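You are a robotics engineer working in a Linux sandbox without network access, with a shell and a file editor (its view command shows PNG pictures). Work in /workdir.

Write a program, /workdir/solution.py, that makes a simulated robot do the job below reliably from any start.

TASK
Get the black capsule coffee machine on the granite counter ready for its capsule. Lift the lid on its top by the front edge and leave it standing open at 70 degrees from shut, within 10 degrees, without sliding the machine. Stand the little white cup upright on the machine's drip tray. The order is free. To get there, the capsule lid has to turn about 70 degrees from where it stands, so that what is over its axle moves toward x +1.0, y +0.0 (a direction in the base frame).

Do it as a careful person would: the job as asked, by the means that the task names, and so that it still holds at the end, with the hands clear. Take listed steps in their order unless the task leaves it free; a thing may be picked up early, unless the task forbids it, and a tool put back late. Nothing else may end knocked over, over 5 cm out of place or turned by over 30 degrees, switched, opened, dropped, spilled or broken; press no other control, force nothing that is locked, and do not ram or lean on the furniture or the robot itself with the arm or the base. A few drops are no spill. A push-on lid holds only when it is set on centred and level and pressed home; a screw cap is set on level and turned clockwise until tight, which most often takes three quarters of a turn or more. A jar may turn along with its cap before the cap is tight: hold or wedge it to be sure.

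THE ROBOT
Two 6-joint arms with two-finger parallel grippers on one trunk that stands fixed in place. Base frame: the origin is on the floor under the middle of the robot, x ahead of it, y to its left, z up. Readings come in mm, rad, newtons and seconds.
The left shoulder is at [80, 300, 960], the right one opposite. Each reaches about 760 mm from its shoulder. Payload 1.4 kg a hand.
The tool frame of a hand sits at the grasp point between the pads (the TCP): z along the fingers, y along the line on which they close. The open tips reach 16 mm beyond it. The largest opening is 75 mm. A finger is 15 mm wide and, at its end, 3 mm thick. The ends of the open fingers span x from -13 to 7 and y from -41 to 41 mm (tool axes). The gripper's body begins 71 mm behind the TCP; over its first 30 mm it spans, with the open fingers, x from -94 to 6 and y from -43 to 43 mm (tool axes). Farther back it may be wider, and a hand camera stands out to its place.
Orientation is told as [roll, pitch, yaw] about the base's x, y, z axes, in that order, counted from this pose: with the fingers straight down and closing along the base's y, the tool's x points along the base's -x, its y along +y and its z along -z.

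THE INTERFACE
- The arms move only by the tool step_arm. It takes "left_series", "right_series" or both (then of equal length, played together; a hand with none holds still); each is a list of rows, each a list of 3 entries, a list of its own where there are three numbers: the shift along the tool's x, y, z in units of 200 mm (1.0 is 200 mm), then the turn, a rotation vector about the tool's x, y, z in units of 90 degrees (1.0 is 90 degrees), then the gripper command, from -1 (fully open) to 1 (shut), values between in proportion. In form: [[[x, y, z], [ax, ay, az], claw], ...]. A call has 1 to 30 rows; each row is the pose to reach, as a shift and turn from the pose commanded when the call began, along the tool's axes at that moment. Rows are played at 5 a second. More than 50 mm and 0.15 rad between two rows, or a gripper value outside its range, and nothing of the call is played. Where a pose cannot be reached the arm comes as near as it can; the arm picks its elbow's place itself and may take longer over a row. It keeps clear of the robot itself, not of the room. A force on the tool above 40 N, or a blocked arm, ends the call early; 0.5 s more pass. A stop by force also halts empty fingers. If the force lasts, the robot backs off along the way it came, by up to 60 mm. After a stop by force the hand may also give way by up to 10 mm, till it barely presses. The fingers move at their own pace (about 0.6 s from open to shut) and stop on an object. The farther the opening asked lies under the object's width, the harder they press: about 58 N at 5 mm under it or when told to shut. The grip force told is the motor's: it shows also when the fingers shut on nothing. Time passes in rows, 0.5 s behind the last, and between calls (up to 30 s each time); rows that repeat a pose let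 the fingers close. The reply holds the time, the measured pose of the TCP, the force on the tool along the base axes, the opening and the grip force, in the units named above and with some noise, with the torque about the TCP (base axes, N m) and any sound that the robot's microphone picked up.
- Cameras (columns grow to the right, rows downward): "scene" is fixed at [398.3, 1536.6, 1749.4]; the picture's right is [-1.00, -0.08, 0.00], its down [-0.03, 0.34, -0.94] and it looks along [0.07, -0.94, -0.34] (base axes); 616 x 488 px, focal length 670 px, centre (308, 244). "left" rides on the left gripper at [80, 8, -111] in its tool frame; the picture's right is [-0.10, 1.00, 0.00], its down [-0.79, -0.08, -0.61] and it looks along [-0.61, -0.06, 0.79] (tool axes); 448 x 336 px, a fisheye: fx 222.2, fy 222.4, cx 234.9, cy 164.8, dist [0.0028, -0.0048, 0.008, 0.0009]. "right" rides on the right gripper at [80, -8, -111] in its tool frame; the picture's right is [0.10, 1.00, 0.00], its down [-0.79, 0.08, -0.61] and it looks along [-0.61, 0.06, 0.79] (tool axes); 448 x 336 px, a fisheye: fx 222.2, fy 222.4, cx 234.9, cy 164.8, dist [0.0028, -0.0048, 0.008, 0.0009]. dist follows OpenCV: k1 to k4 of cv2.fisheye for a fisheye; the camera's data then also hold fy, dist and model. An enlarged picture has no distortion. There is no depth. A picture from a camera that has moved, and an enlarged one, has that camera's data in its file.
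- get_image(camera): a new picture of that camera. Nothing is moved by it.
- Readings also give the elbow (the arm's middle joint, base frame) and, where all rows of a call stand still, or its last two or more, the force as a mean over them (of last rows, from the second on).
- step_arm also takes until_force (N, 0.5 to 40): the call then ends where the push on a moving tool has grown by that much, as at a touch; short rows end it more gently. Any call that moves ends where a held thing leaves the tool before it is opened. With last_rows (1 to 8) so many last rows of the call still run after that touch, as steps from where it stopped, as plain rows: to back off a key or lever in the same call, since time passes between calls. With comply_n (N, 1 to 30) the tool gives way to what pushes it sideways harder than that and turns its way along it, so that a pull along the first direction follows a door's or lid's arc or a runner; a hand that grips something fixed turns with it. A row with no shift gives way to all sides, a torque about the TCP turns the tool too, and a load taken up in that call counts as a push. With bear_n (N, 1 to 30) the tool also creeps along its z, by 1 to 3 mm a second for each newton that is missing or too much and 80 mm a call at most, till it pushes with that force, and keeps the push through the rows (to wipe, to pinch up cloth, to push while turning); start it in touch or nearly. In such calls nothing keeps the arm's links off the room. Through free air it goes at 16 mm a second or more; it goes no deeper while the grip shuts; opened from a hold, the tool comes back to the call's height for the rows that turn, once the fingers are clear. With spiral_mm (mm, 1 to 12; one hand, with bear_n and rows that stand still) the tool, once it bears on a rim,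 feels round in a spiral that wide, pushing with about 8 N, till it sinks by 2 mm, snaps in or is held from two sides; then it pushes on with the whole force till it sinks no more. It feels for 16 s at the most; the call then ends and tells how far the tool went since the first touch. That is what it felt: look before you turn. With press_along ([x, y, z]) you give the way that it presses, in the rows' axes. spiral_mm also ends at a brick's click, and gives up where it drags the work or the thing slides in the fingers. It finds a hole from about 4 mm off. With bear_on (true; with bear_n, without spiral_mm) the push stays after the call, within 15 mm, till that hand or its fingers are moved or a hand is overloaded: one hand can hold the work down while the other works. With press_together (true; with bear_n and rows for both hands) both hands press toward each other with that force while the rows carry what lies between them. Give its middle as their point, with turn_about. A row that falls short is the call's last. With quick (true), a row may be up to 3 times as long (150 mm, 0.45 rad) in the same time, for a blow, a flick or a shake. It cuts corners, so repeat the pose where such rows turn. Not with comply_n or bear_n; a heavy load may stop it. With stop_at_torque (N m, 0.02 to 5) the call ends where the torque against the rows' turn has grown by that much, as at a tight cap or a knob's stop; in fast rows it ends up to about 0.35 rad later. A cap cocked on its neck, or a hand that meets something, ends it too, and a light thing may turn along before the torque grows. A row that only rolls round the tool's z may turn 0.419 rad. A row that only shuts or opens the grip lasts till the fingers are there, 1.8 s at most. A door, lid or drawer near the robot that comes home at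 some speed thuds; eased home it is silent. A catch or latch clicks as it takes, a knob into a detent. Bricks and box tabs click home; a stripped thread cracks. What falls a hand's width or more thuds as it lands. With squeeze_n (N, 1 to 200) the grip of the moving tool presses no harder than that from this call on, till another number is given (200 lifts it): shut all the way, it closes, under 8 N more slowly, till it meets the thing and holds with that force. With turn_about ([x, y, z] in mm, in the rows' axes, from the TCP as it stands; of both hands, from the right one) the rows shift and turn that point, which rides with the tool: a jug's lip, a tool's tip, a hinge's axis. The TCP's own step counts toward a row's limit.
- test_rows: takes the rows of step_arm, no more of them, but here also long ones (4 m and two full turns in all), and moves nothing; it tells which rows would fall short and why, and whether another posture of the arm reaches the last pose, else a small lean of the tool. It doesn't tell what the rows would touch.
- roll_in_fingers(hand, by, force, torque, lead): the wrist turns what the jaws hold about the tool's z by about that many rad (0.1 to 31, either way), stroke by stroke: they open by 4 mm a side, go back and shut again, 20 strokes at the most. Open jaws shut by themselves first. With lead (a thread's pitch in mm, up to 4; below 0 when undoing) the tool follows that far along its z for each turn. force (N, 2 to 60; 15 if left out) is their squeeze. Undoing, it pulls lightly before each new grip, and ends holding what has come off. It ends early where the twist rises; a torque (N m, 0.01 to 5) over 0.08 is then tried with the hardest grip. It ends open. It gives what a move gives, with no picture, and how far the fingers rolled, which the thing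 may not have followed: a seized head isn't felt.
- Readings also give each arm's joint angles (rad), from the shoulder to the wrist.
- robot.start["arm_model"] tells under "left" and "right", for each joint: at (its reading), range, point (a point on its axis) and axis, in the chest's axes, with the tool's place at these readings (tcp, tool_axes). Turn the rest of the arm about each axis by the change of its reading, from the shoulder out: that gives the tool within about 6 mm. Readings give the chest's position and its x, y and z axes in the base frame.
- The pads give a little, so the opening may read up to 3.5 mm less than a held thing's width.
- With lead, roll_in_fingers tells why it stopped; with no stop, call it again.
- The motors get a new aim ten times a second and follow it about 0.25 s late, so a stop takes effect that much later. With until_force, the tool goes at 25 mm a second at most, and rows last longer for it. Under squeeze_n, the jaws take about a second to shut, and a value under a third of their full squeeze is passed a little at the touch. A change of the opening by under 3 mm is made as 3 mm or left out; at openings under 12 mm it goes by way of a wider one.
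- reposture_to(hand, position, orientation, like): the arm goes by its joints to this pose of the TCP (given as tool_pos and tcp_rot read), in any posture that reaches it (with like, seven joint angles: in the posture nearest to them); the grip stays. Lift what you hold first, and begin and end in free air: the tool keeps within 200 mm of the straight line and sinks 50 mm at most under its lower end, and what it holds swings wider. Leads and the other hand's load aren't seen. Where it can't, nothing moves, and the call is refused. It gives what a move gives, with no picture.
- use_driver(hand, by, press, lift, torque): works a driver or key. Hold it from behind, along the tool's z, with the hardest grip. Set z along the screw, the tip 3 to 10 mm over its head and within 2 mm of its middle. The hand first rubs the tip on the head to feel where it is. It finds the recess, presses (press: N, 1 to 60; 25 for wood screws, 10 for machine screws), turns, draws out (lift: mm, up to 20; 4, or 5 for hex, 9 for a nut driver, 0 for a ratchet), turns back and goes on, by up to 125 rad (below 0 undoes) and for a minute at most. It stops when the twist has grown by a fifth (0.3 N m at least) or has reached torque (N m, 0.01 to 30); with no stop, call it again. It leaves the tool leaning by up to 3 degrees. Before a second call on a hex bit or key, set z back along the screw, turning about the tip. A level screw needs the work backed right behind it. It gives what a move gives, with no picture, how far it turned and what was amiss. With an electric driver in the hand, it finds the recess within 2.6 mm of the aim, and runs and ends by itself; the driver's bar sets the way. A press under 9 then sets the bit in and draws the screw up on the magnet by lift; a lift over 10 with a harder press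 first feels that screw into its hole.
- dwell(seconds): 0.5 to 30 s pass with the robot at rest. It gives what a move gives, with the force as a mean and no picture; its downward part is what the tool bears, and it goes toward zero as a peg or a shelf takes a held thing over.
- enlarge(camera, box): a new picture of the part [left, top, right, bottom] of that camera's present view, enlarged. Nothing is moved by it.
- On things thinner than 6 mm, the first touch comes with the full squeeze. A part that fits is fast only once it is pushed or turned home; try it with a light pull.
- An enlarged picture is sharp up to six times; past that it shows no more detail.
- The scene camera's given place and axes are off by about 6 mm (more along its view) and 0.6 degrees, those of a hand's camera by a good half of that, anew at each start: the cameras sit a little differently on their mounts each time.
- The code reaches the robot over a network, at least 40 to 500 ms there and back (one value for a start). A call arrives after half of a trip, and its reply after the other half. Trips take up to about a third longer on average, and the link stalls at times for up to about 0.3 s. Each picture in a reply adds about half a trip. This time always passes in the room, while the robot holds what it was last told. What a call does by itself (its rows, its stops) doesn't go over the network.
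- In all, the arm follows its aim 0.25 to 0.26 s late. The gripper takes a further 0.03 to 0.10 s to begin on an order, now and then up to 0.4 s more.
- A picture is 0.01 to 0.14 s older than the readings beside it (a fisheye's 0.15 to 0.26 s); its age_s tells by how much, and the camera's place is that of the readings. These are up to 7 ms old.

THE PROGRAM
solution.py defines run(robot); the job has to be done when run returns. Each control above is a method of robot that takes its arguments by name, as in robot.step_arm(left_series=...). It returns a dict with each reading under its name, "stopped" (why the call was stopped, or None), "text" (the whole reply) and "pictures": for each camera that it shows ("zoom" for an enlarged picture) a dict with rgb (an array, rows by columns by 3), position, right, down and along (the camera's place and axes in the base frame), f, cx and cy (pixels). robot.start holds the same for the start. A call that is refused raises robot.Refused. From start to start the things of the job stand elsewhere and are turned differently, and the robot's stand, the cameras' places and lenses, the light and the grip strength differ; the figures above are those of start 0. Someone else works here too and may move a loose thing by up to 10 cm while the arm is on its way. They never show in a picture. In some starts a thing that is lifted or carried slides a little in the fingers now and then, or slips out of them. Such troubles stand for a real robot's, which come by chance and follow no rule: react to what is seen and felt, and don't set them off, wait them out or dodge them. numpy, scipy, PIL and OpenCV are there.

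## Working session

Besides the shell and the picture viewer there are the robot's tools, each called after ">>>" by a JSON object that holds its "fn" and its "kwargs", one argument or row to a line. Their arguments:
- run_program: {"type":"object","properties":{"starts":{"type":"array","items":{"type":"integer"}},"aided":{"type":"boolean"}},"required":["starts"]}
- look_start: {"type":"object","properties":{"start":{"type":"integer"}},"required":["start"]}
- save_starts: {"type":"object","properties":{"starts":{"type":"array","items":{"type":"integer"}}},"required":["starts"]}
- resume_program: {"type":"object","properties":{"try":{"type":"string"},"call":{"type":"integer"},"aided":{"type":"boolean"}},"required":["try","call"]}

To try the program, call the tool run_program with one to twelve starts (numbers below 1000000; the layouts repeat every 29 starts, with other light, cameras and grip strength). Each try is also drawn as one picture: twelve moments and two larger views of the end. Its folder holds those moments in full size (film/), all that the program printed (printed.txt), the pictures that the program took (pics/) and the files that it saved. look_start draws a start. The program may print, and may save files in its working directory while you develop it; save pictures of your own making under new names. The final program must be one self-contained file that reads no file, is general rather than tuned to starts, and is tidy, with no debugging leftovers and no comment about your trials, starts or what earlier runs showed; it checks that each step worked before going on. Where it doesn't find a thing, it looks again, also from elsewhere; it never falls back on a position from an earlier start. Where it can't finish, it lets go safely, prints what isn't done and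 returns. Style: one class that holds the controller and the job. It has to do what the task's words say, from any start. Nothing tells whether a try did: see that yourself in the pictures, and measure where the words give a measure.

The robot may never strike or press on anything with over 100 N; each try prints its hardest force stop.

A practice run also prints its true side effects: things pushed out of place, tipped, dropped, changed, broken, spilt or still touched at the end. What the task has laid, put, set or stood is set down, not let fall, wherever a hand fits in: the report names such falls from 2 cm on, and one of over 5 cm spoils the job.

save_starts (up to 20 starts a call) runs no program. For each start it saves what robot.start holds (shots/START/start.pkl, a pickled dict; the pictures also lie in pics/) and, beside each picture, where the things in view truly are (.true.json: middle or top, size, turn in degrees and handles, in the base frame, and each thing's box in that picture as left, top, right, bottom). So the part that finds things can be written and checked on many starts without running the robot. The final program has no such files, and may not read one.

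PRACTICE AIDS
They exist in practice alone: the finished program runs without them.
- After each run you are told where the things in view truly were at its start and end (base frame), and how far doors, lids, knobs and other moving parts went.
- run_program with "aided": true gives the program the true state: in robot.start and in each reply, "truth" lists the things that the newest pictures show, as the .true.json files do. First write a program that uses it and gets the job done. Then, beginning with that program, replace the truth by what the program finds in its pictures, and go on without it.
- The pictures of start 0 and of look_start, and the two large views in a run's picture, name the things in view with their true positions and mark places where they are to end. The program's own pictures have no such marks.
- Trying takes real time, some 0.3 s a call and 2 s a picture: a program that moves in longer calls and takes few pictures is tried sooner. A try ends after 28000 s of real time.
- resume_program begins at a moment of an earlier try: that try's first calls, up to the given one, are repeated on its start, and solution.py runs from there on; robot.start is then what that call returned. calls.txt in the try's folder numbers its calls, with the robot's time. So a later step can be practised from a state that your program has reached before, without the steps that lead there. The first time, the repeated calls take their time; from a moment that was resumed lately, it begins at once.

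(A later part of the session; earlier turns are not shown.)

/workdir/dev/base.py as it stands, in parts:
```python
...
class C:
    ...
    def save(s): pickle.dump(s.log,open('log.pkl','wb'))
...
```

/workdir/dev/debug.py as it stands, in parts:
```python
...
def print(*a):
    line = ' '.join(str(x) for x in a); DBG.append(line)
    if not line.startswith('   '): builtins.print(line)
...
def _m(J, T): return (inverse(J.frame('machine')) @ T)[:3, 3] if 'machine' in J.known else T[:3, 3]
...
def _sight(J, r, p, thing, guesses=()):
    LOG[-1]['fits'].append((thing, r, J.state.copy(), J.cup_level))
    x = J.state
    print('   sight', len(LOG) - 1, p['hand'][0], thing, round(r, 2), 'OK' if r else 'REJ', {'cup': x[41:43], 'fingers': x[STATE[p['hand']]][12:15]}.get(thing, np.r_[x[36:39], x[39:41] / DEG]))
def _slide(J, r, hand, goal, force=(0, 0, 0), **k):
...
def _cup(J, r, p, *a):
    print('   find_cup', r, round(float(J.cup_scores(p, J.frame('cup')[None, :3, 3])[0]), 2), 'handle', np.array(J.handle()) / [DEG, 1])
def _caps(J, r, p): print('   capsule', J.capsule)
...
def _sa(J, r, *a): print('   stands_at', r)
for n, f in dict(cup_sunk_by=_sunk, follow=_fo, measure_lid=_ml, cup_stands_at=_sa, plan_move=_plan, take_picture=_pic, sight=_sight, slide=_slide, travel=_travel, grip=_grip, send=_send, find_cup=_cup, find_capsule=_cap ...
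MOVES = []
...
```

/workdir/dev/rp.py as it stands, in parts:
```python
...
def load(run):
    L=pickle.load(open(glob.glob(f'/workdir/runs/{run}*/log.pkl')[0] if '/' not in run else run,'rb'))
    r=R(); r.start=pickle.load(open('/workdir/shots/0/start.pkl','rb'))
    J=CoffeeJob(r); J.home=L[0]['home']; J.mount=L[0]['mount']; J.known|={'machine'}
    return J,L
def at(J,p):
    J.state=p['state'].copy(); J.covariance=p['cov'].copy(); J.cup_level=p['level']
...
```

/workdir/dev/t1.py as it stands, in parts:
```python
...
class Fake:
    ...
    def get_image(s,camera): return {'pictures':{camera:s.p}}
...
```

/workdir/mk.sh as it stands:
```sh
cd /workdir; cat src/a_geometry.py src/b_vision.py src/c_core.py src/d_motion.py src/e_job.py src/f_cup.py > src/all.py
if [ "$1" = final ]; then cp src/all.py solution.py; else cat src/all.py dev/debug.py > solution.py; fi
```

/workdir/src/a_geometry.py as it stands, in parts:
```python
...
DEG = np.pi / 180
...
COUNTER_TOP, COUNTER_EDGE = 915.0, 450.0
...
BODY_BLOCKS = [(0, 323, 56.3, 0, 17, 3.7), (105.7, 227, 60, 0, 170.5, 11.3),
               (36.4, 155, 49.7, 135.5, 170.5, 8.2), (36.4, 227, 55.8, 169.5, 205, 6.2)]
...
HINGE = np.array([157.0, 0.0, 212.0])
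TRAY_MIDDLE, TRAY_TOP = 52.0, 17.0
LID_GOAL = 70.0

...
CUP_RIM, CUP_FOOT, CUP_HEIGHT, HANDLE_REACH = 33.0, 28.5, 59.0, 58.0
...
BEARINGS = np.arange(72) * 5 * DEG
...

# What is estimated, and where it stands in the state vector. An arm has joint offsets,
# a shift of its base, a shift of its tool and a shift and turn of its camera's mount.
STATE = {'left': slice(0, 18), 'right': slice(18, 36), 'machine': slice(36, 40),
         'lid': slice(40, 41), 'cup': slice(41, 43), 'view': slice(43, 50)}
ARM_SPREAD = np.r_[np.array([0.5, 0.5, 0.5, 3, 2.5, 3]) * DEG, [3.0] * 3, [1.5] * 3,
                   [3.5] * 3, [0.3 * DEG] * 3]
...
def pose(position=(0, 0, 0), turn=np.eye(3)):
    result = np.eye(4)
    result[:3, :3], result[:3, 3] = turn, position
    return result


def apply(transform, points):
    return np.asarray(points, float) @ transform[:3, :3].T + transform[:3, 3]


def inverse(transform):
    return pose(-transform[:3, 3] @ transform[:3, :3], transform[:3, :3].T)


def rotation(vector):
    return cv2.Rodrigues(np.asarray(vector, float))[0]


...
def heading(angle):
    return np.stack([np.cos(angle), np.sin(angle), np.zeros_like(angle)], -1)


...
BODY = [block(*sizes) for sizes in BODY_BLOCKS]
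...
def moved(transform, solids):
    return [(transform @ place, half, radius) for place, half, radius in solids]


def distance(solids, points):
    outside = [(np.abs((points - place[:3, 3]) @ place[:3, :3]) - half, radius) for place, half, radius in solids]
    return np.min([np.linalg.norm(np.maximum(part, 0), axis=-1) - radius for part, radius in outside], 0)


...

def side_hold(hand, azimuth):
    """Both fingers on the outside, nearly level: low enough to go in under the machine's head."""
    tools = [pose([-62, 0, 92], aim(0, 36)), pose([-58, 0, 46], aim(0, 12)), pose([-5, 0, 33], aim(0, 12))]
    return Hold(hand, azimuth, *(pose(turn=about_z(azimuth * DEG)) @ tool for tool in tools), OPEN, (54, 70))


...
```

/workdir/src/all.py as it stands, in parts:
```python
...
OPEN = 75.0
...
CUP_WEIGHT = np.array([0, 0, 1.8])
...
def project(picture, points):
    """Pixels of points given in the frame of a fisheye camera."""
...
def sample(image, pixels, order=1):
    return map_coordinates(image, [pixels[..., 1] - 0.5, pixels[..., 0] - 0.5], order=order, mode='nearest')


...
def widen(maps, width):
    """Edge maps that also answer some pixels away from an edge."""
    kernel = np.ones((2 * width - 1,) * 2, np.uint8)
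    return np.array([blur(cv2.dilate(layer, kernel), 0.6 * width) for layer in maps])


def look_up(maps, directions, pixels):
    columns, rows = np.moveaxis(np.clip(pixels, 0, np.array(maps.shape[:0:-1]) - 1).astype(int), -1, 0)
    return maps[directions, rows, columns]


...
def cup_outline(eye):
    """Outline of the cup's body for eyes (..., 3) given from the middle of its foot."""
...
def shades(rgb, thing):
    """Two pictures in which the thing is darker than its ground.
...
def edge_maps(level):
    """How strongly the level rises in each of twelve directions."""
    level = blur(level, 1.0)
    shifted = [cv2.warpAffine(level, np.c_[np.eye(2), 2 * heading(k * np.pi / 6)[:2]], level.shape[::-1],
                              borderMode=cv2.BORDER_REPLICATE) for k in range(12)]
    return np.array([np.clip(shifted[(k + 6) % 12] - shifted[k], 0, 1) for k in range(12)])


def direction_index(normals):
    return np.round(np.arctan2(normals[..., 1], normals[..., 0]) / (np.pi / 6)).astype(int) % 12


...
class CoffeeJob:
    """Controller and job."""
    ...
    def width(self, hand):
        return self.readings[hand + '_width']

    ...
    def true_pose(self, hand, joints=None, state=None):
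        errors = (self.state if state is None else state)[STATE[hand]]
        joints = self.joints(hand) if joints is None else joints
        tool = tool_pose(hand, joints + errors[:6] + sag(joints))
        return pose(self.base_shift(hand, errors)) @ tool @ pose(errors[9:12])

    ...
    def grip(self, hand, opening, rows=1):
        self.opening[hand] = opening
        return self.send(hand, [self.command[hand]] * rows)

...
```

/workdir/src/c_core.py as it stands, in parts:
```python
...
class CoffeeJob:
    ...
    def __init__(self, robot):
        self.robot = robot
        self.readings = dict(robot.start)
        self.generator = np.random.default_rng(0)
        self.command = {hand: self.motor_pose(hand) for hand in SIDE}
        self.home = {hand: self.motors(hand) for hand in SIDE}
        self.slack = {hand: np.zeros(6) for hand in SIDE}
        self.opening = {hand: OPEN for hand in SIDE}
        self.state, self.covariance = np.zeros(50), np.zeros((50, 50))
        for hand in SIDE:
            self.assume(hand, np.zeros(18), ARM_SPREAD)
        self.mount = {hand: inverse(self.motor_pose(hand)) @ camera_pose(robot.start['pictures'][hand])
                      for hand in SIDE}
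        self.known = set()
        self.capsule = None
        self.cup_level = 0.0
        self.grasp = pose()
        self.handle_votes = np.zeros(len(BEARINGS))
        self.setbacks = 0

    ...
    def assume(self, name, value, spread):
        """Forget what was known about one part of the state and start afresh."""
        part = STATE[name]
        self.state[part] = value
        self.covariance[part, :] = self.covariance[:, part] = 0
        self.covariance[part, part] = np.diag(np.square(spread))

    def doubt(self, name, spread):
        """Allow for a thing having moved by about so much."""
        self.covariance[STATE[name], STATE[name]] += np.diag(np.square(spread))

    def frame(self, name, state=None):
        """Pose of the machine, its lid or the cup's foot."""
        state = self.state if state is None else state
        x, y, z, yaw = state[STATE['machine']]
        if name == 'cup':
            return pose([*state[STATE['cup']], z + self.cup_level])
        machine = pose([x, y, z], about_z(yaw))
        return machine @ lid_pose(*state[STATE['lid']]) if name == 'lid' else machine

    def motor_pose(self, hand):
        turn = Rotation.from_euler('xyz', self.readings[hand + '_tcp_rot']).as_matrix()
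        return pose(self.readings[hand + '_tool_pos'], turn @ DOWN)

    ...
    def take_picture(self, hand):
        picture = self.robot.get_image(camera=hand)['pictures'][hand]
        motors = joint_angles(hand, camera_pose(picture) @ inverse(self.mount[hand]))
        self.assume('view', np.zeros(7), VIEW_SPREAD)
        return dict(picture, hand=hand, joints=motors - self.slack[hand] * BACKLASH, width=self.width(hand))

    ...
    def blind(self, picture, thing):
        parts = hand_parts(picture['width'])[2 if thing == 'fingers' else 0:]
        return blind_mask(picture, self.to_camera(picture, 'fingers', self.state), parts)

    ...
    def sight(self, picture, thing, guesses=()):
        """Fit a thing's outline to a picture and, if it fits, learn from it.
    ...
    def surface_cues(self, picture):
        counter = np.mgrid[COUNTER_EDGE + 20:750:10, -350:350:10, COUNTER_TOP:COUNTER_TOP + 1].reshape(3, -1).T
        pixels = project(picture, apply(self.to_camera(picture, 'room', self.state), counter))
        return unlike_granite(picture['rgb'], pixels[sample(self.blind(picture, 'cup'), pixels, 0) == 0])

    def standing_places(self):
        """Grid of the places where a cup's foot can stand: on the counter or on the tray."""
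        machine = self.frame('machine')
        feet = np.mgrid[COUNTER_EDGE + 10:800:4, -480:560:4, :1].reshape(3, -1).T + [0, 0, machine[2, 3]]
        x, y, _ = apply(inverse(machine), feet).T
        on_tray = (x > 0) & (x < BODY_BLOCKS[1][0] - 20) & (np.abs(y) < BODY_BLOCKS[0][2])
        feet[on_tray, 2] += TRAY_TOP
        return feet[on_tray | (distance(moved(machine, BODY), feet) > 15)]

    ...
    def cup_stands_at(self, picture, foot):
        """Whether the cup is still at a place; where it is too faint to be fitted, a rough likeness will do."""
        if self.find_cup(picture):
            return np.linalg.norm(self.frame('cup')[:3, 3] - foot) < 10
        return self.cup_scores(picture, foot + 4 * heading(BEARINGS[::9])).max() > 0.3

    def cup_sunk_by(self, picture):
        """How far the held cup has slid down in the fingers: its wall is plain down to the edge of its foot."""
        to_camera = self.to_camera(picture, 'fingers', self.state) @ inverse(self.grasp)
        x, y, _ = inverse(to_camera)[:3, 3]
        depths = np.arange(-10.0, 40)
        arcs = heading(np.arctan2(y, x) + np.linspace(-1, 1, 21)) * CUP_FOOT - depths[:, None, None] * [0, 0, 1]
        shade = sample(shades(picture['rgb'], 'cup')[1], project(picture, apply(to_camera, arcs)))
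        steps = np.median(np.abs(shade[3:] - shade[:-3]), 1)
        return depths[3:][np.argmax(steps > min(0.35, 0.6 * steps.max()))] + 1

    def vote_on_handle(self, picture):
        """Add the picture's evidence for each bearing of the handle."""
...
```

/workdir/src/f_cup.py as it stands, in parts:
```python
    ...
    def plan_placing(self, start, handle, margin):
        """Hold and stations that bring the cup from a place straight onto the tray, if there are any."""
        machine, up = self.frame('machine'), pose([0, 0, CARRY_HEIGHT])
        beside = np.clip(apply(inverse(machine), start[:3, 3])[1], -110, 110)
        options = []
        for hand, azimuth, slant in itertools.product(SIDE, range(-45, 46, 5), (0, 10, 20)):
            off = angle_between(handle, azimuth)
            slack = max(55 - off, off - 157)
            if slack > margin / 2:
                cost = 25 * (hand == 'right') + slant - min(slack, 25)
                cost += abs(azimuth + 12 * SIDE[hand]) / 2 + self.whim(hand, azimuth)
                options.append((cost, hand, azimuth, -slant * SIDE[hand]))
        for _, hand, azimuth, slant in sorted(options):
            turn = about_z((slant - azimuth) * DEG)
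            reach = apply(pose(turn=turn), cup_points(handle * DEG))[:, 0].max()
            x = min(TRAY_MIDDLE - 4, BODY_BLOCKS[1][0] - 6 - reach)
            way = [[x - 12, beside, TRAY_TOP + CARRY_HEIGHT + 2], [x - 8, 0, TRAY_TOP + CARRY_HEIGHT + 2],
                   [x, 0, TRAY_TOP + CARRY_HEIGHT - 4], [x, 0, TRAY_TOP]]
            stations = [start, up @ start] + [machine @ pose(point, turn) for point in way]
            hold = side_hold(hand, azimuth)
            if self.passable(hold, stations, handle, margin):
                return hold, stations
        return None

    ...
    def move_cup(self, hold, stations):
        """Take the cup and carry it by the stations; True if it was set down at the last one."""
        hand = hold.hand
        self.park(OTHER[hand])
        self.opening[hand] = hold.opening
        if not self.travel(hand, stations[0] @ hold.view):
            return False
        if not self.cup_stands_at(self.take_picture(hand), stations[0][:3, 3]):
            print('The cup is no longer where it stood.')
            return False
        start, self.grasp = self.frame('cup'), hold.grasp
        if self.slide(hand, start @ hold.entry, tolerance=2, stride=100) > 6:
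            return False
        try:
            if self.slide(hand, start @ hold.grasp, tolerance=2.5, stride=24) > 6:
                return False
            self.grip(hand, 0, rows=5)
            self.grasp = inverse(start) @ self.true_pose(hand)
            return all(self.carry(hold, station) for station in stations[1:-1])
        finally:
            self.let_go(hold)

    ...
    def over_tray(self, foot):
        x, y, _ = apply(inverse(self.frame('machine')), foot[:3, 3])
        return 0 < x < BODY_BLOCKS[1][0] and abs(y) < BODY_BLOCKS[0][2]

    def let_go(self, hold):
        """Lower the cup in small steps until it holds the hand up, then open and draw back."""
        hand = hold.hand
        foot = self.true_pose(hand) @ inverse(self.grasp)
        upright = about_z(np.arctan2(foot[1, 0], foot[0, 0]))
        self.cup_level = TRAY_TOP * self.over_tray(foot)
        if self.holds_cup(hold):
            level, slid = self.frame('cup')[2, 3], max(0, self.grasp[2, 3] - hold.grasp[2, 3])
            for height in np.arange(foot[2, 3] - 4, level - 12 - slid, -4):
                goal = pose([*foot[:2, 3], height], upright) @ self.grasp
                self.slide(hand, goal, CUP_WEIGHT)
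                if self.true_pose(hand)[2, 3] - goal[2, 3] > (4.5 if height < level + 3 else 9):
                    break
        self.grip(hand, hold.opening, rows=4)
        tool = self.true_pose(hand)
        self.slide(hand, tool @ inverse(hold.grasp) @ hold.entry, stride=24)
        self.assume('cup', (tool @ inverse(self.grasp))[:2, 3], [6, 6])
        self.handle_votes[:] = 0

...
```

```bash
cd /workdir && awk '$2>139 && $2<150' runs/042_start89/calls.txt; grep -n 'stride\|slide l \[  *[34]' runs/042_start95/dbg.txt | cut -c1-120 | tail -32 | head -22; tail -32 runs/042_start95/calls.txt | tr '\n' ';'
```

```text
85 139.8 s step_arm
86 139.9 s get_image
87 141.3 s step_arm
88 141.3 s get_image
89 142.3 s step_arm
90 143.3 s step_arm
91 144.2 s step_arm
92 145.2 s step_arm
93 146.1 s step_arm
94 147.1 s step_arm
95 148.1 s step_arm
96 148.1 s get_image
97 149.1 s step_arm
98 149.1 s get_image
99 149.9 s step_arm
1:   slide l [ 370.   297.5 1000. ] err [-0.  -0.2 -2.2] 2.2 F [ 0.8 -0.4 -1.8] w 75.0 t 3.7
14:   slide l [ 49.   -7.  235.9] err [ 0.6 -0.1  1.2] 1.3 F [-4.1  2.3 -3. ] w 38.0 t 56.9
26:   slide l [ 32.6  -5.9 308.6] err [-3.3 -0.3 -0.6] 3.4 F [ 5.3 -2.   4.2] w 74.6 t 77.6
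29:   slide l [ 30.9  -3.  237.5] err [-1.4  0.2 -1.8] 2.3 F [-5.3  1.2 -2.1] w 0.0 t 87.8
39:   slide l [ 35.4  -2.7 302.4] err [ 0.7 -1.  -0.2] 1.2 F [ 4.7 -1.4  1.5] w 0.0 t 104.8
60:      stride [   6.7 -136.3   37.1] [ -1.7   0.2 -10.3] 62.6
61:      stride [  10.2 -137.3   50. ] [ 1.7 -0.8  2.6] 62.6
65:      stride [  15.2 -130.    53.7] [-0.6  0.7 -0.4] 62.6
66:      stride [  21.5 -123.1   59.5] [0.2 1.1 1.3] 62.6
67:      stride [  26.7 -118.7   62.8] [-0.3 -1.   0.5] 62.6
68:      stride [  32.7 -111.3   66.8] [ 0.1 -0.2  0.4] 62.6
69:   slide l [  32.6 -111.2   66.4] err [ 0.1 -0.2  0.4] 0.5 F [-4.8  5.6 -1.2] w 62.6 t 155.3
72:      stride [ 33.1 -95.2  60.2] [-0.2  0.4 -6.6] 62.6
73:      stride [ 34.5 -78.8  69.5] [0.7 1.  2.8] 62.6
74:      stride [ 34.3 -62.4  65.2] [-0.1  1.8 -1.5] 62.6
75:      stride [ 35.1 -47.8  66.1] [ 0.1  0.6 -0.4] 62.6
76:      stride [ 35.6 -32.3  66.4] [ 0.1  0.4 -0.1] 62.6
77:      stride [ 36.8 -16.6  66.1] [ 0.8  0.3 -0.3] 62.6
78:      stride [36.9 -1.2 68.8] [ 0.3 -0.1  2.4] 62.6
82:      stride [44.1 -0.5 62. ] [-0.5  0.7  1.6] 62.6
86:      stride [45.  -0.4 60.2] [0.8 0.2 2.2] 62.6
88:      stride [44.1 -1.4 52.3] [-0.1 -0.8 -1.8] 62.6
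71 147.1 s step_arm;72 148.2 s step_arm;73 148.5 s get_image;74 150.4 s step_arm;75 152.0 s step_arm;76 153.6 s step_arm;77 155.3 s step_arm;78 155.6 s get_image;79 157.0 s step_arm;80 158.2 s step_arm;81 159.4 s step_arm;82 160.7 s step_arm;83 161.9 s step_arm;84 163.2 s step_arm;85 164.4 s step_arm;86 164.8 s get_image;87 166.1 s step_arm;88 166.4 s get_image;89 167.6 s step_arm;90 168.6 s step_arm;91 169.9 s step_arm;92 170.9 s step_arm;93 172.0 s step_arm;94 173.9 s step_arm;95 175.3 s step_arm;96 176.6 s step_arm;97 177.9 s step_arm;98 182.9 s step_arm;99 183.2 s get_image;100 190.8 s step_arm;101 191.1 s get_image;102 197.7 s step_arm;
```

```bash
cd /workdir && cat > solution.py <<'E'
def run(robot):
    hand = 'left' if robot.start['left_width'] > 50 and robot.start['left_gripper_force'] > 20 else 'right'
    robot.step_arm(**{hand + '_series': [[[0, 0, 0], [0, 0, 0], -1]] * 8})
    robot.step_arm(**{hand + '_series': [[[-0.02 * k, 0, -0.08 * k], [0, 0, 0], -1] for k in range(1, 6)]})
    robot.dwell(seconds=2)
    robot.get_image(camera=hand)
E
```

```text
(no output)
```

>>> {"fn": "resume_program", "kwargs": {
  "try": "042_start95",
  "call": 81
}}

```text
start 95: the program ran to its end; ended at 167 s after 4 calls; force stops 0; side effects: none; picture: runs/043_start95/film.png
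truly, at the start (base frame, mm): capsule lid middle [608.0, 100.0, 1139.0], turned to -0.0 degrees (shut 0.0, open 75.0); espresso cup middle [508.0, -29.0, 944.0], turned 138.0 degrees; coffee machine drip tray top [557.0, 100.0, 932.0], turned -90.0 degrees; detergent drawer middle [545.0, -315.0, 795.0], slid to 0.0 (shut 0.0, open 150.0); washer program dial middle [476.0, -492.0, 805.0], turned to -0.0 degrees (shut 0.0, open 310.0); mild roast capsule middle [670.0, -200.0, 928.0], turned 0.0 degrees; washer hot wash button middle [484.0, -602.0, 772.0], slid to -0.0 (shut 0.0, open 2.0); capsule coffee machine middle [667.0, 100.0, 1017.0], turned -90.0 degrees; washer fast spin button middle [484.0, -650.0, 772.0], slid to -0.0 (shut 0.0, open 2.0); utensil drawer middle [694.0, 25.0, 784.0], slid to 0.0 (shut 0.0, open 440.0); washer extra rinse button middle [484.0, -698.0, 772.0], slid to -0.0 (shut 0.0, open 2.0); water tank middle [780.0, 100.0, 1012.0], turned -90.0 degrees
truly, at the end (base frame, mm): capsule lid middle [654.0, 100.0, 1182.0], turned to 69.2 degrees (shut 0.0, open 75.0); espresso cup middle [533.0, 25.0, 955.0], turned 172.0 degrees; coffee machine drip tray top [557.0, 100.0, 932.0], turned -90.0 degrees; long coffee button middle [541.0, 64.0, 1102.0], slid to -0.0 (shut 0.0, open 2.0); espresso button middle [541.0, 136.0, 1102.0], slid to -0.0 (shut 0.0, open 2.0); capsule coffee machine middle [667.0, 100.0, 1017.0], turned -90.0 degrees; water tank middle [780.0, 100.0, 1012.0], turned -90.0 degrees; mild roast capsule middle [670.0, -200.0, 928.0], turned 0.0 degrees; utensil drawer middle [694.0, 25.0, 784.0], slid to 0.0 (shut 0.0, open 440.0); coffee machine cord middle [854.0, 21.0, 949.0]
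truly, parts that move: capsule lid turns from 0 (shut) to 75 (open) degrees: -0 at the start, -0 to 69.2 on the way, 69.2 at the end; detergent drawer slides from 0 (shut) to 150 (open) mm: 0 at the start, 0 to 0 on the way, 0 at the end; washer program dial turns from 0 (shut) to 310 (open) degrees: -0 at the start, -0 to -0 on the way, -0 at the end; washer hot wash button slides from 0 (shut) to 2 (open) mm: -0 at the start, -0 to -0 on the way, -0 at the end; washer fast spin button slides from 0 (shut) to 2 (open) mm: -0 at the start, -0 to -0 on the way, -0 at the end; utensil drawer slides from 0 (shut) to 440 (open) mm: 0 at the start, 0 to 0 on the way, 0 at the end; washer extra rinse button slides from 0 (shut) to 2 (open) mm: -0 at the start, -0 to -0 on the way, -0 at the end; juicer speed dial turns from 0 (shut) to 100 (open) degrees: 0 at the start, 0 to 0 on the way, 0 at the end
```

>>> {"fn": "resume_program", "kwargs": {
  "try": "042_start95",
  "call": 80
}}

```text
start 95: the program ran to its end; ended at 166 s after 4 calls; force stops 0; side effects: none; picture: runs/044_start95/film.png
truly, at the start (base frame, mm): capsule lid middle [608.0, 100.0, 1139.0], turned to -0.0 degrees (shut 0.0, open 75.0); espresso cup middle [508.0, -29.0, 944.0], turned 138.0 degrees; coffee machine drip tray top [557.0, 100.0, 932.0], turned -90.0 degrees; detergent drawer middle [545.0, -315.0, 795.0], slid to 0.0 (shut 0.0, open 150.0); washer program dial middle [476.0, -492.0, 805.0], turned to -0.0 degrees (shut 0.0, open 310.0); mild roast capsule middle [670.0, -200.0, 928.0], turned 0.0 degrees; washer hot wash button middle [484.0, -602.0, 772.0], slid to -0.0 (shut 0.0, open 2.0); capsule coffee machine middle [667.0, 100.0, 1017.0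], turned -90.0 degrees; washer fast spin button middle [484.0, -650.0, 772.0], slid to -0.0 (shut 0.0, open 2.0); utensil drawer middle [694.0, 25.0, 784.0], slid to 0.0 (shut 0.0, open 440.0); washer extra rinse button middle [484.0, -698.0, 772.0], slid to -0.0 (shut 0.0, open 2.0); water tank middle [780.0, 100.0, 1012.0], turned -90.0 degrees
truly, at the end (base frame, mm): capsule lid middle [654.0, 100.0, 1182.0], turned to 69.2 degrees (shut 0.0, open 75.0); espresso cup middle [530.0, 18.0, 953.0], turned 171.0 degrees; coffee machine drip tray top [557.0, 100.0, 932.0], turned -90.0 degrees; long coffee button middle [541.0, 64.0, 1102.0], slid to -0.0 (shut 0.0, open 2.0); espresso button middle [541.0, 136.0, 1102.0], slid to -0.0 (shut 0.0, open 2.0); capsule coffee machine middle [667.0, 100.0, 1017.0], turned -90.0 degrees; mild roast capsule middle [670.0, -200.0, 928.0], turned 0.0 degrees; water tank middle [780.0, 100.0, 1012.0], turned -90.0 degrees; utensil drawer middle [694.0, 25.0, 784.0], slid to 0.0 (shut 0.0, open 440.0); coffee machine cord middle [854.0, 21.0, 949.0]
truly, parts that move: capsule lid turns from 0 (shut) to 75 (open) degrees: -0 at the start, -0 to 69.2 on the way, 69.2 at the end; detergent drawer slides from 0 (shut) to 150 (open) mm: 0 at the start, 0 to 0 on the way, 0 at the end; washer program dial turns from 0 (shut) to 310 (open) degrees: -0 at the start, -0 to -0 on the way, -0 at the end; washer hot wash button slides from 0 (shut) to 2 (open) mm: -0 at the start, -0 to -0 on the way, -0 at the end; washer fast spin button slides from 0 (shut) to 2 (open) mm: -0 at the start, -0 to -0 on the way, -0 at the end; utensil drawer slides from 0 (shut) to 440 (open) mm: 0 at the start, 0 to 0 on the way, 0 at the end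; washer extra rinse button slides from 0 (shut) to 2 (open) mm: -0 at the start, -0 to -0 on the way, -0 at the end; juicer speed dial turns from 0 (shut) to 100 (open) degrees: 0 at the start, 0 to 0 on the way, 0 at the end
```

```bash
cd /workdir && ls runs/043_start95/pics runs/043_start95/film | head -30; python -c "
from PIL import Image; import glob
ims=[Image.open(sorted(glob.glob(f'runs/{r}_start95/pics/*left.png'))[-1]).convert('RGB').rotate(180) for r in ('043','044')]
W=Image.new('RGB',(896,336)); [W.paste(i,(448*k,0)) for k,i in enumerate(ims)]; W=W.resize((1344,504)); W.save('v/lean.png')"
```

```text
runs/043_start95/film:
00_0s.png
01_18s.png
02_41s.png
03_55s.png
04_67s.png
05_82s.png
06_93s.png
07_103s.png
08_123s.png
09_140s.png
10_157s.png
11_167s.png

runs/043_start95/pics:
107_left.json
107_left.png
```

View /workdir/v/lean.png

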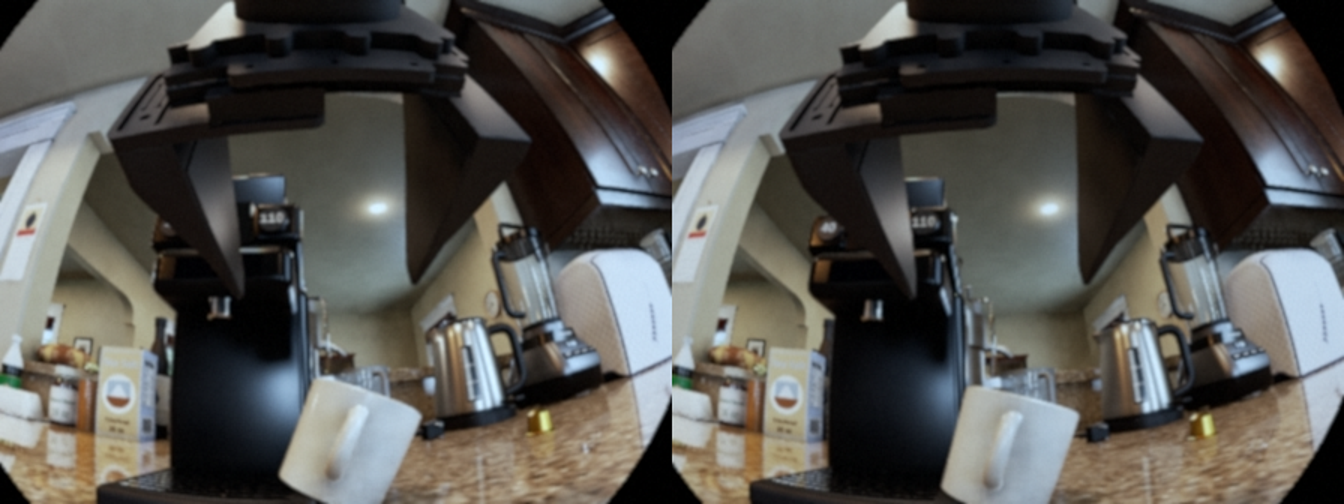

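```bash
cd /workdir && cp -r src dev/src_042 && cat dev/rp.py && sed -n 1,40p dev/p2.py
```

```text
# replay helpers on saved logs
import sys,pickle,glob,numpy as np,cv2
sys.path.insert(0,'/workdir/src'); sys.path.insert(0,'/workdir/dev')
from all import *
from u import mont,gam,bgr
class R: pass
def load(run):
    L=pickle.load(open(glob.glob(f'/workdir/runs/{run}*/log.pkl')[0] if '/' not in run else run,'rb'))
    r=R(); r.start=pickle.load(open('/workdir/shots/0/start.pkl','rb'))
    J=CoffeeJob(r); J.home=L[0]['home']; J.mount=L[0]['mount']; J.known|={'machine'}
    return J,L
def at(J,p):
    J.state=p['state'].copy(); J.covariance=p['cov'].copy(); J.cup_level=p['level']
def over(J,p,thing,S=1.5,state=None,text=''):
    im=cv2.resize(gam(bgr(p),0.8),None,fx=S,fy=S,interpolation=cv2.INTER_CUBIC)
    pts,_,_=J.outline(p,thing,J.state if state is None else state); px=project(p,pts); bl=sample(J.blind(p,thing),px,0)
    for (u,v),b in zip(px,bl): cv2.circle(im,(int(u*S),int(v*S)),1,(0,0,255) if b else (0,255,0),-1)
    cv2.putText(im,text,(5,18),0,0.55,(0,255,255),2)
    return im
# planner on cups moved by up to 10 cm, or left near the tray
import sys,json,pickle,time,glob,numpy as np
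sys.path.insert(0,'/workdir/src'); sys.path.insert(0,'/workdir/dev')
from all import *
from u import cupaxis
class R: pass
r=R(); r.start=pickle.load(open(f'/workdir/shots/0/start.pkl','rb'))
g=np.random.default_rng(int(sys.argv[2])); bad=0; N=int(sys.argv[3]); tmax=0
Ts=[]
for s in range(29):
    T={}
    for f in glob.glob(f'/workdir/shots/{s}/**/*.true.json',recursive=True):
        d=json.load(open(f)); d=d if isinstance(d,list) else d.get('things',d)
        for t in d: T[t['name']]=t
    Ts.append(T)
for n in range(N):
    T=Ts[g.integers(29)]; y0=T['capsule coffee machine']['centre'][1]
    J=CoffeeJob(r); J.assume('machine',[505,y0,915,0],[1]*4); J.assume('lid',70*DEG,[.01]); J.known|={'machine','cup'}; J.capsule=np.array([670,y0-300])
    c=T['espresso cup']; h=c['yaw']
    while True:
        if sys.argv[1]=='moved': p=cupaxis(c)+heading(g.uniform(0,6.3))[:2]*g.uniform(40,100)
        elif sys.argv[1]=='tray': p=np.array([g.uniform(530,565),y0+g.uniform(-50,50)]); J.cup_level=17; h=g.choice([0,180])+g.uniform(-25,25)
        else: p=np.array([g.uniform(515,560),y0-g.uniform(86,115)]); h=g.choice([0,180])+g.uniform(-25,25)
        J.assume('cup',p,[1,1])
        if p[0]>480 and distance(J.obstacles(False,False),apply(J.frame('cup'),cup_points(h*DEG))+[0,0,.5]).min()>0 and not J.cup_on_tray(): break
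    out=[f"y0 {y0:.0f} ({p[0]:.0f},{p[1]-y0:.0f}) h{h:.0f}"]
    for k in range(3):
        J.assume('cup',p,[1,1]); J.handle_votes=np.cos(BEARINGS-h*DEG)*100
        t=time.time(); start=J.frame('cup'); hh=J.handle()[0]/DEG
        for m in (12,7,3):
            plan=J.plan_placing(start,hh,m) or J.plan_fetching(start,hh,m)
            if plan: break
        tmax=max(tmax,time.time()-t)
        if not plan: out.append('NONE'); bad+=1; break
        hold,st=plan; turn=np.degrees(np.arctan2(st[-1][1,0],st[-1][0,0])); h+=turn; p=st[-1][:2,3]; J.cup_level=0
        out.append(f"{'B' if hold.opening>50 else 'A'} m{m} {hold.hand[0]} az{hold.azimuth}")
        if hold.opening>50: break
    if 'NONE' in out or any('m3' in o for o in out) or len(sys.argv)>4: print(' | '.join(out),flush=True)
print('bad',bad,'of',N,'tmax',tmax)
```

```bash
cd /workdir && python - <<'E'
import re
def sub(f, a, b):
    s = open(f).read(); assert s.count(a) == 1, (f, a, s.count(a)); open(f, 'w').write(s.replace(a, b))
A, C, F = 'src/a_geometry.py', 'src/c_core.py', 'src/f_cup.py'
sub(A, """# What is estimated, and where it stands in the state vector. An arm has joint offsets,
# a shift of its base, a shift of its tool and a shift and turn of its camera's mount.
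STATE = {'left': slice(0, 18), 'right': slice(18, 36), 'machine': slice(36, 40),
         'lid': slice(40, 41), 'cup': slice(41, 43), 'view': slice(43, 50)}
""", """# What is estimated, and where it stands in the state vector. An arm has joint offsets, a shift of
# its base, a shift of its tool and a shift and turn of its camera's mount. The machine has x, y, z
# and yaw, the lid its angle, the cup x, y and a sideways lean, a view its own small errors.
STATE = {'left': slice(0, 18), 'right': slice(18, 36), 'machine': slice(36, 40),
         'lid': slice(40, 41), 'cup': slice(41, 44), 'view': slice(44, 51)}
""")
sub(A, """TRAY_MIDDLE, TRAY_TOP = 52.0, 17.0
""", """TRAY_MIDDLE, TRAY_DEPTH, TRAY_HALF_WIDTH, TRAY_TOP = 52.0, 105.7, 56.3, 17.0
""")
sub(C, "np.zeros(50), np.zeros((50, 50))", "np.zeros(51), np.zeros((51, 51))")
sub(C, """            return pose([*state[STATE['cup']], z + self.cup_level])
""", """            x, y, lean = state[STATE['cup']]
            return pose([x, y, z + self.cup_level], rotation(lean * heading(yaw)))
""")
sub(C, """    def motor_pose(self, hand):
""", """    def cup_place(self):
        return np.r_[self.frame('cup')[:3, 3], self.state[STATE['cup']][2]]

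    def motor_pose(self, hand):
""")
s = open(C).read()
i, j = s.index('    def standing_places(self):'), s.index('    def cup_sunk_by(self, picture):')
s = s[:i] + '''    def resting_places(self):
        """Where the cup can rest (x, y, z, lean): on the counter, on the tray or propped on the tray's side."""
        machine = self.frame('machine')
        feet = np.mgrid[COUNTER_EDGE + 10:800:4, -480:560:4, :1].reshape(3, -1).T + [0, 0, machine[2, 3]]
        x, y, _ = apply(inverse(machine), feet).T
        on_tray = (x > 0) & (x < TRAY_DEPTH - 20) & (np.abs(y) < TRAY_HALF_WIDTH)
        feet[on_tray, 2] += TRAY_TOP
        feet = feet[on_tray | (distance(moved(machine, BODY), feet) > 15)]
        x, lean, side = np.mgrid[0:TRAY_DEPTH - 20:4, 17 * DEG:37 * DEG:1.5 * DEG, -1:2:2].reshape(3, -1)
        y = side * (TRAY_HALF_WIDTH - 3 + TRAY_TOP / np.tan(lean) - CUP_FOOT * np.cos(lean))
        propped = apply(machine, np.c_[x, y, CUP_FOOT * np.sin(lean)])
        return np.r_[np.c_[feet, np.zeros(len(feet))], np.c_[propped, -side * lean]]

    def cup_scores(self, picture, places):
        """How much the picture looks like a smooth white cup at each of the places, from 0 to 1."""
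        to_camera = self.to_camera(picture, 'room', self.state)
        feet, untilt = places[:, :3], Rotation.from_rotvec(-places[:, 3:] * self.frame('machine')[:3, 0])
        eyes = untilt.apply(inverse(to_camera)[:3, 3] - feet)
        points, normals = cup_outline(eyes)
        facing = np.arctan2(eyes[:, 1:2], eyes[:, :1]) + np.repeat(np.linspace(-0.85, 0.85, 6), 3)
        front = heading(facing) * (CUP_FOOT + CUP_RIM) / 2 + np.tile([14, 28, 42], 6)[:, None] * [0, 0, 1]
        edge, inside, wall = (project(picture, apply(to_camera, feet[:, None] + part @ untilt.as_matrix()))
                              for part in (points, points - 8 * normals, front))
        maps = widen(edge_maps(shades(picture['rgb'], 'cup')[1]), 2) * (self.blind(picture, 'cup') == 0)
        tint, blue, smooth = self.surface_cues(picture)
        china = np.minimum(np.clip((smooth - 0.1) / 0.6, 0, 1) + np.clip((tint - 0.05) / 0.3, 0, 1), 1)
        china *= np.clip((blue + 0.1) / 0.25, 0, 1)
        return look_up(maps, direction_index(edge - inside), edge).mean(1) * sample(china, wall).mean(1)

    def find_cup(self, picture):
        """Look for the cup all over a picture; if it is there, learn its place and its handle's."""
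        places, former_level = self.resting_places(), self.cup_level
        unmoved = (shift_between(places, self.cup_place()) < 10) & ('cup' in self.known)
        scores = self.cup_scores(picture, places) + 0.1 * unmoved
        for _ in range(3):
            best = scores.argmax()
            if scores[best] < 0.45:
                break
            x, y, z, lean = places[best]
            self.cup_level = z - self.frame('machine')[2, 3]
            self.doubt('cup', [1.5, 1.5, 0])
            stayed = unmoved[best] and self.sight(picture, 'cup')
            if stayed or self.sight(picture, 'cup', [('cup', [x, y, lean], [5, 5, lean / 8])]):
                if not unmoved[best]:
                    self.handle_votes[:] = 0
                self.known.add('cup')
                self.vote_on_handle(picture)
                return True
            scores[shift_between(places, places[best]) < 30] = 0
        self.cup_level = former_level
        return False

    def cup_has_stayed(self, picture):
        """Whether the cup is still in its place; where it is too faint to be fitted, a rough likeness will do."""
        place = self.cup_place()
        if self.find_cup(picture):
            return shift_between(self.cup_place(), place) < 10
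        return self.cup_scores(picture, place + np.c_[4 * heading(BEARINGS[::9]), np.zeros(8)]).max() > 0.3

''' + s[j:]
open(C, 'w').write(s)
sub(A, '''def side_hold(hand, azimuth):
''', '''def shift_between(first, second):
    """How far apart places of the cup are, with a lean counted as the shift of its rim."""
    return np.linalg.norm((first - second) * [1, 1, 1, CUP_HEIGHT], axis=-1)


def side_hold(hand, azimuth):
''')
sub(F, "self.cup_stands_at(self.take_picture(hand), stations[0][:3, 3])", "self.cup_has_stayed(self.take_picture(hand))")
sub(F, "self.assume('cup', (tool @ inverse(self.grasp))[:2, 3], [6, 6])", "self.assume('cup', [*(tool @ inverse(self.grasp))[:2, 3], 0], [6, 6, 0])")
sub(F, "return 0 < x < BODY_BLOCKS[1][0] and abs(y) < BODY_BLOCKS[0][2]", "return 0 < x < TRAY_DEPTH and abs(y) < TRAY_HALF_WIDTH")
sub(F, "BODY_BLOCKS[1][0] - 6 - reach", "TRAY_DEPTH - 6 - reach")
D = 'dev/debug.py'
sub(D, "x[41:43]", "x[41:44] / [1, 1, DEG]")
sub(D, "J.frame('cup')[None, :3, 3]", "J.cup_place()[None]")
sub(D, "cup_stands_at=_sa", "cup_has_stayed=_sa")
sub('dev/p2.py', "J.assume('cup',p,[1,1])\n        if", "J.assume('cup',[*p,0],[1,1,0])\n        if")
sub('dev/p2.py', "J.assume('cup',p,[1,1]); J.handle", "J.assume('cup',[*p,0],[1,1,0]); J.handle")
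sub('dev/rp.py', "    J.state=p['state'].copy(); J.covariance=p['cov'].copy(); J.cup_level=p['level']",
 "    J.state=p['state'].copy(); J.covariance=p['cov'].copy(); J.cup_level=p['level']\n    if len(J.state)==50: J.state=np.insert(J.state,43,0); J.covariance=np.insert(np.insert(J.covariance,43,0,0),43,0,1)")
E
sh mk.sh
cat > dev/relean.py <<'E'
# re-run find_cup from scratch on logged pictures; compare with the logged fit
import sys,glob,time
sys.path.insert(0,'/workdir/dev')
from rp import *
n=bad=0; worst=9
for pat in sys.argv[1:]:
  for f in sorted(glob.glob(f'/workdir/runs/{pat}*/log.pkl')):
    J,L=load(f)
    for k,p in enumerate(L):
        fits=[x for x in p['fits'] if x[0]=='cup' and x[1]]
        if not fits: continue
        at(J,p); J.known={'machine'}
        m=[x for x in p['fits'] if x[0]=='machine' and x[1]]
        if m: J.sight(p,'machine')
        P=J.resting_places(); s=J.cup_scores(p,P); margin=s[P[:,3]==0].max()-s[P[:,3]!=0].max()
        r=J.find_cup(p); n+=1; worst=min(worst,margin)
        d=np.linalg.norm(J.state[41:43]-fits[-1][2][41:43])
        if not r or d>4 or J.state[43] or margin<0.1: bad+=1; print(f.split('/')[-2],k,r,round(d,1),np.degrees(J.state[43]).round(1),'margin',margin.round(2),s.max().round(2),flush=True)
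print(n,'pictures',bad,'flagged; least margin',worst)
E
(timeout 550 python dev/relean.py 036 > /tmp/a.txt 2>&1 &) ; timeout 550 python dev/relean.py 042; sleep 20; cat /tmp/a.txt
```

```text
042_start95 13 False 0.9 0.0 margin 0.54 0.57
042_start98 12 True 4.4 0.0 margin 0.72 0.72
83 pictures 2 flagged; least margin 0.338674
036_start50 25 True 0.7 0.0 margin 0.85 0.95
```

```bash
cd /workdir && cat /tmp/a.txt; cat > dev/drop.py <<'E'

# practice hook: open the fingers once on the way over the tray's edge
_follow0 = CoffeeJob.follow
DROP = {}
def _follow1(J, hand, path, force=(0, 0, 0)):
    r = _follow0(J, hand, path, force)
    if force is CUP_WEIGHT and 'done' not in DROP and J.width(hand) > 50:
        y = _m(J, J.true_pose(hand) @ inverse(J.grasp))[1]
        limit = DROP.setdefault('y', [84, 70, 76, 52, 84, 64][int(abs(J.home['left'][1]) * 1e5) % 6])
        if abs(y) < limit:
            DROP['done'] = 1; print('DROP at', round(y))
            J.grip(hand, OPEN, rows=4)
            return False
    return r
CoffeeJob.follow = _follow1
E
sh mk.sh; cat dev/drop.py >> solution.py
```

```text
036_start50 25 True 0.7 0.0 margin 0.85 0.95
102 pictures 1 flagged; least margin 0.2964265
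```

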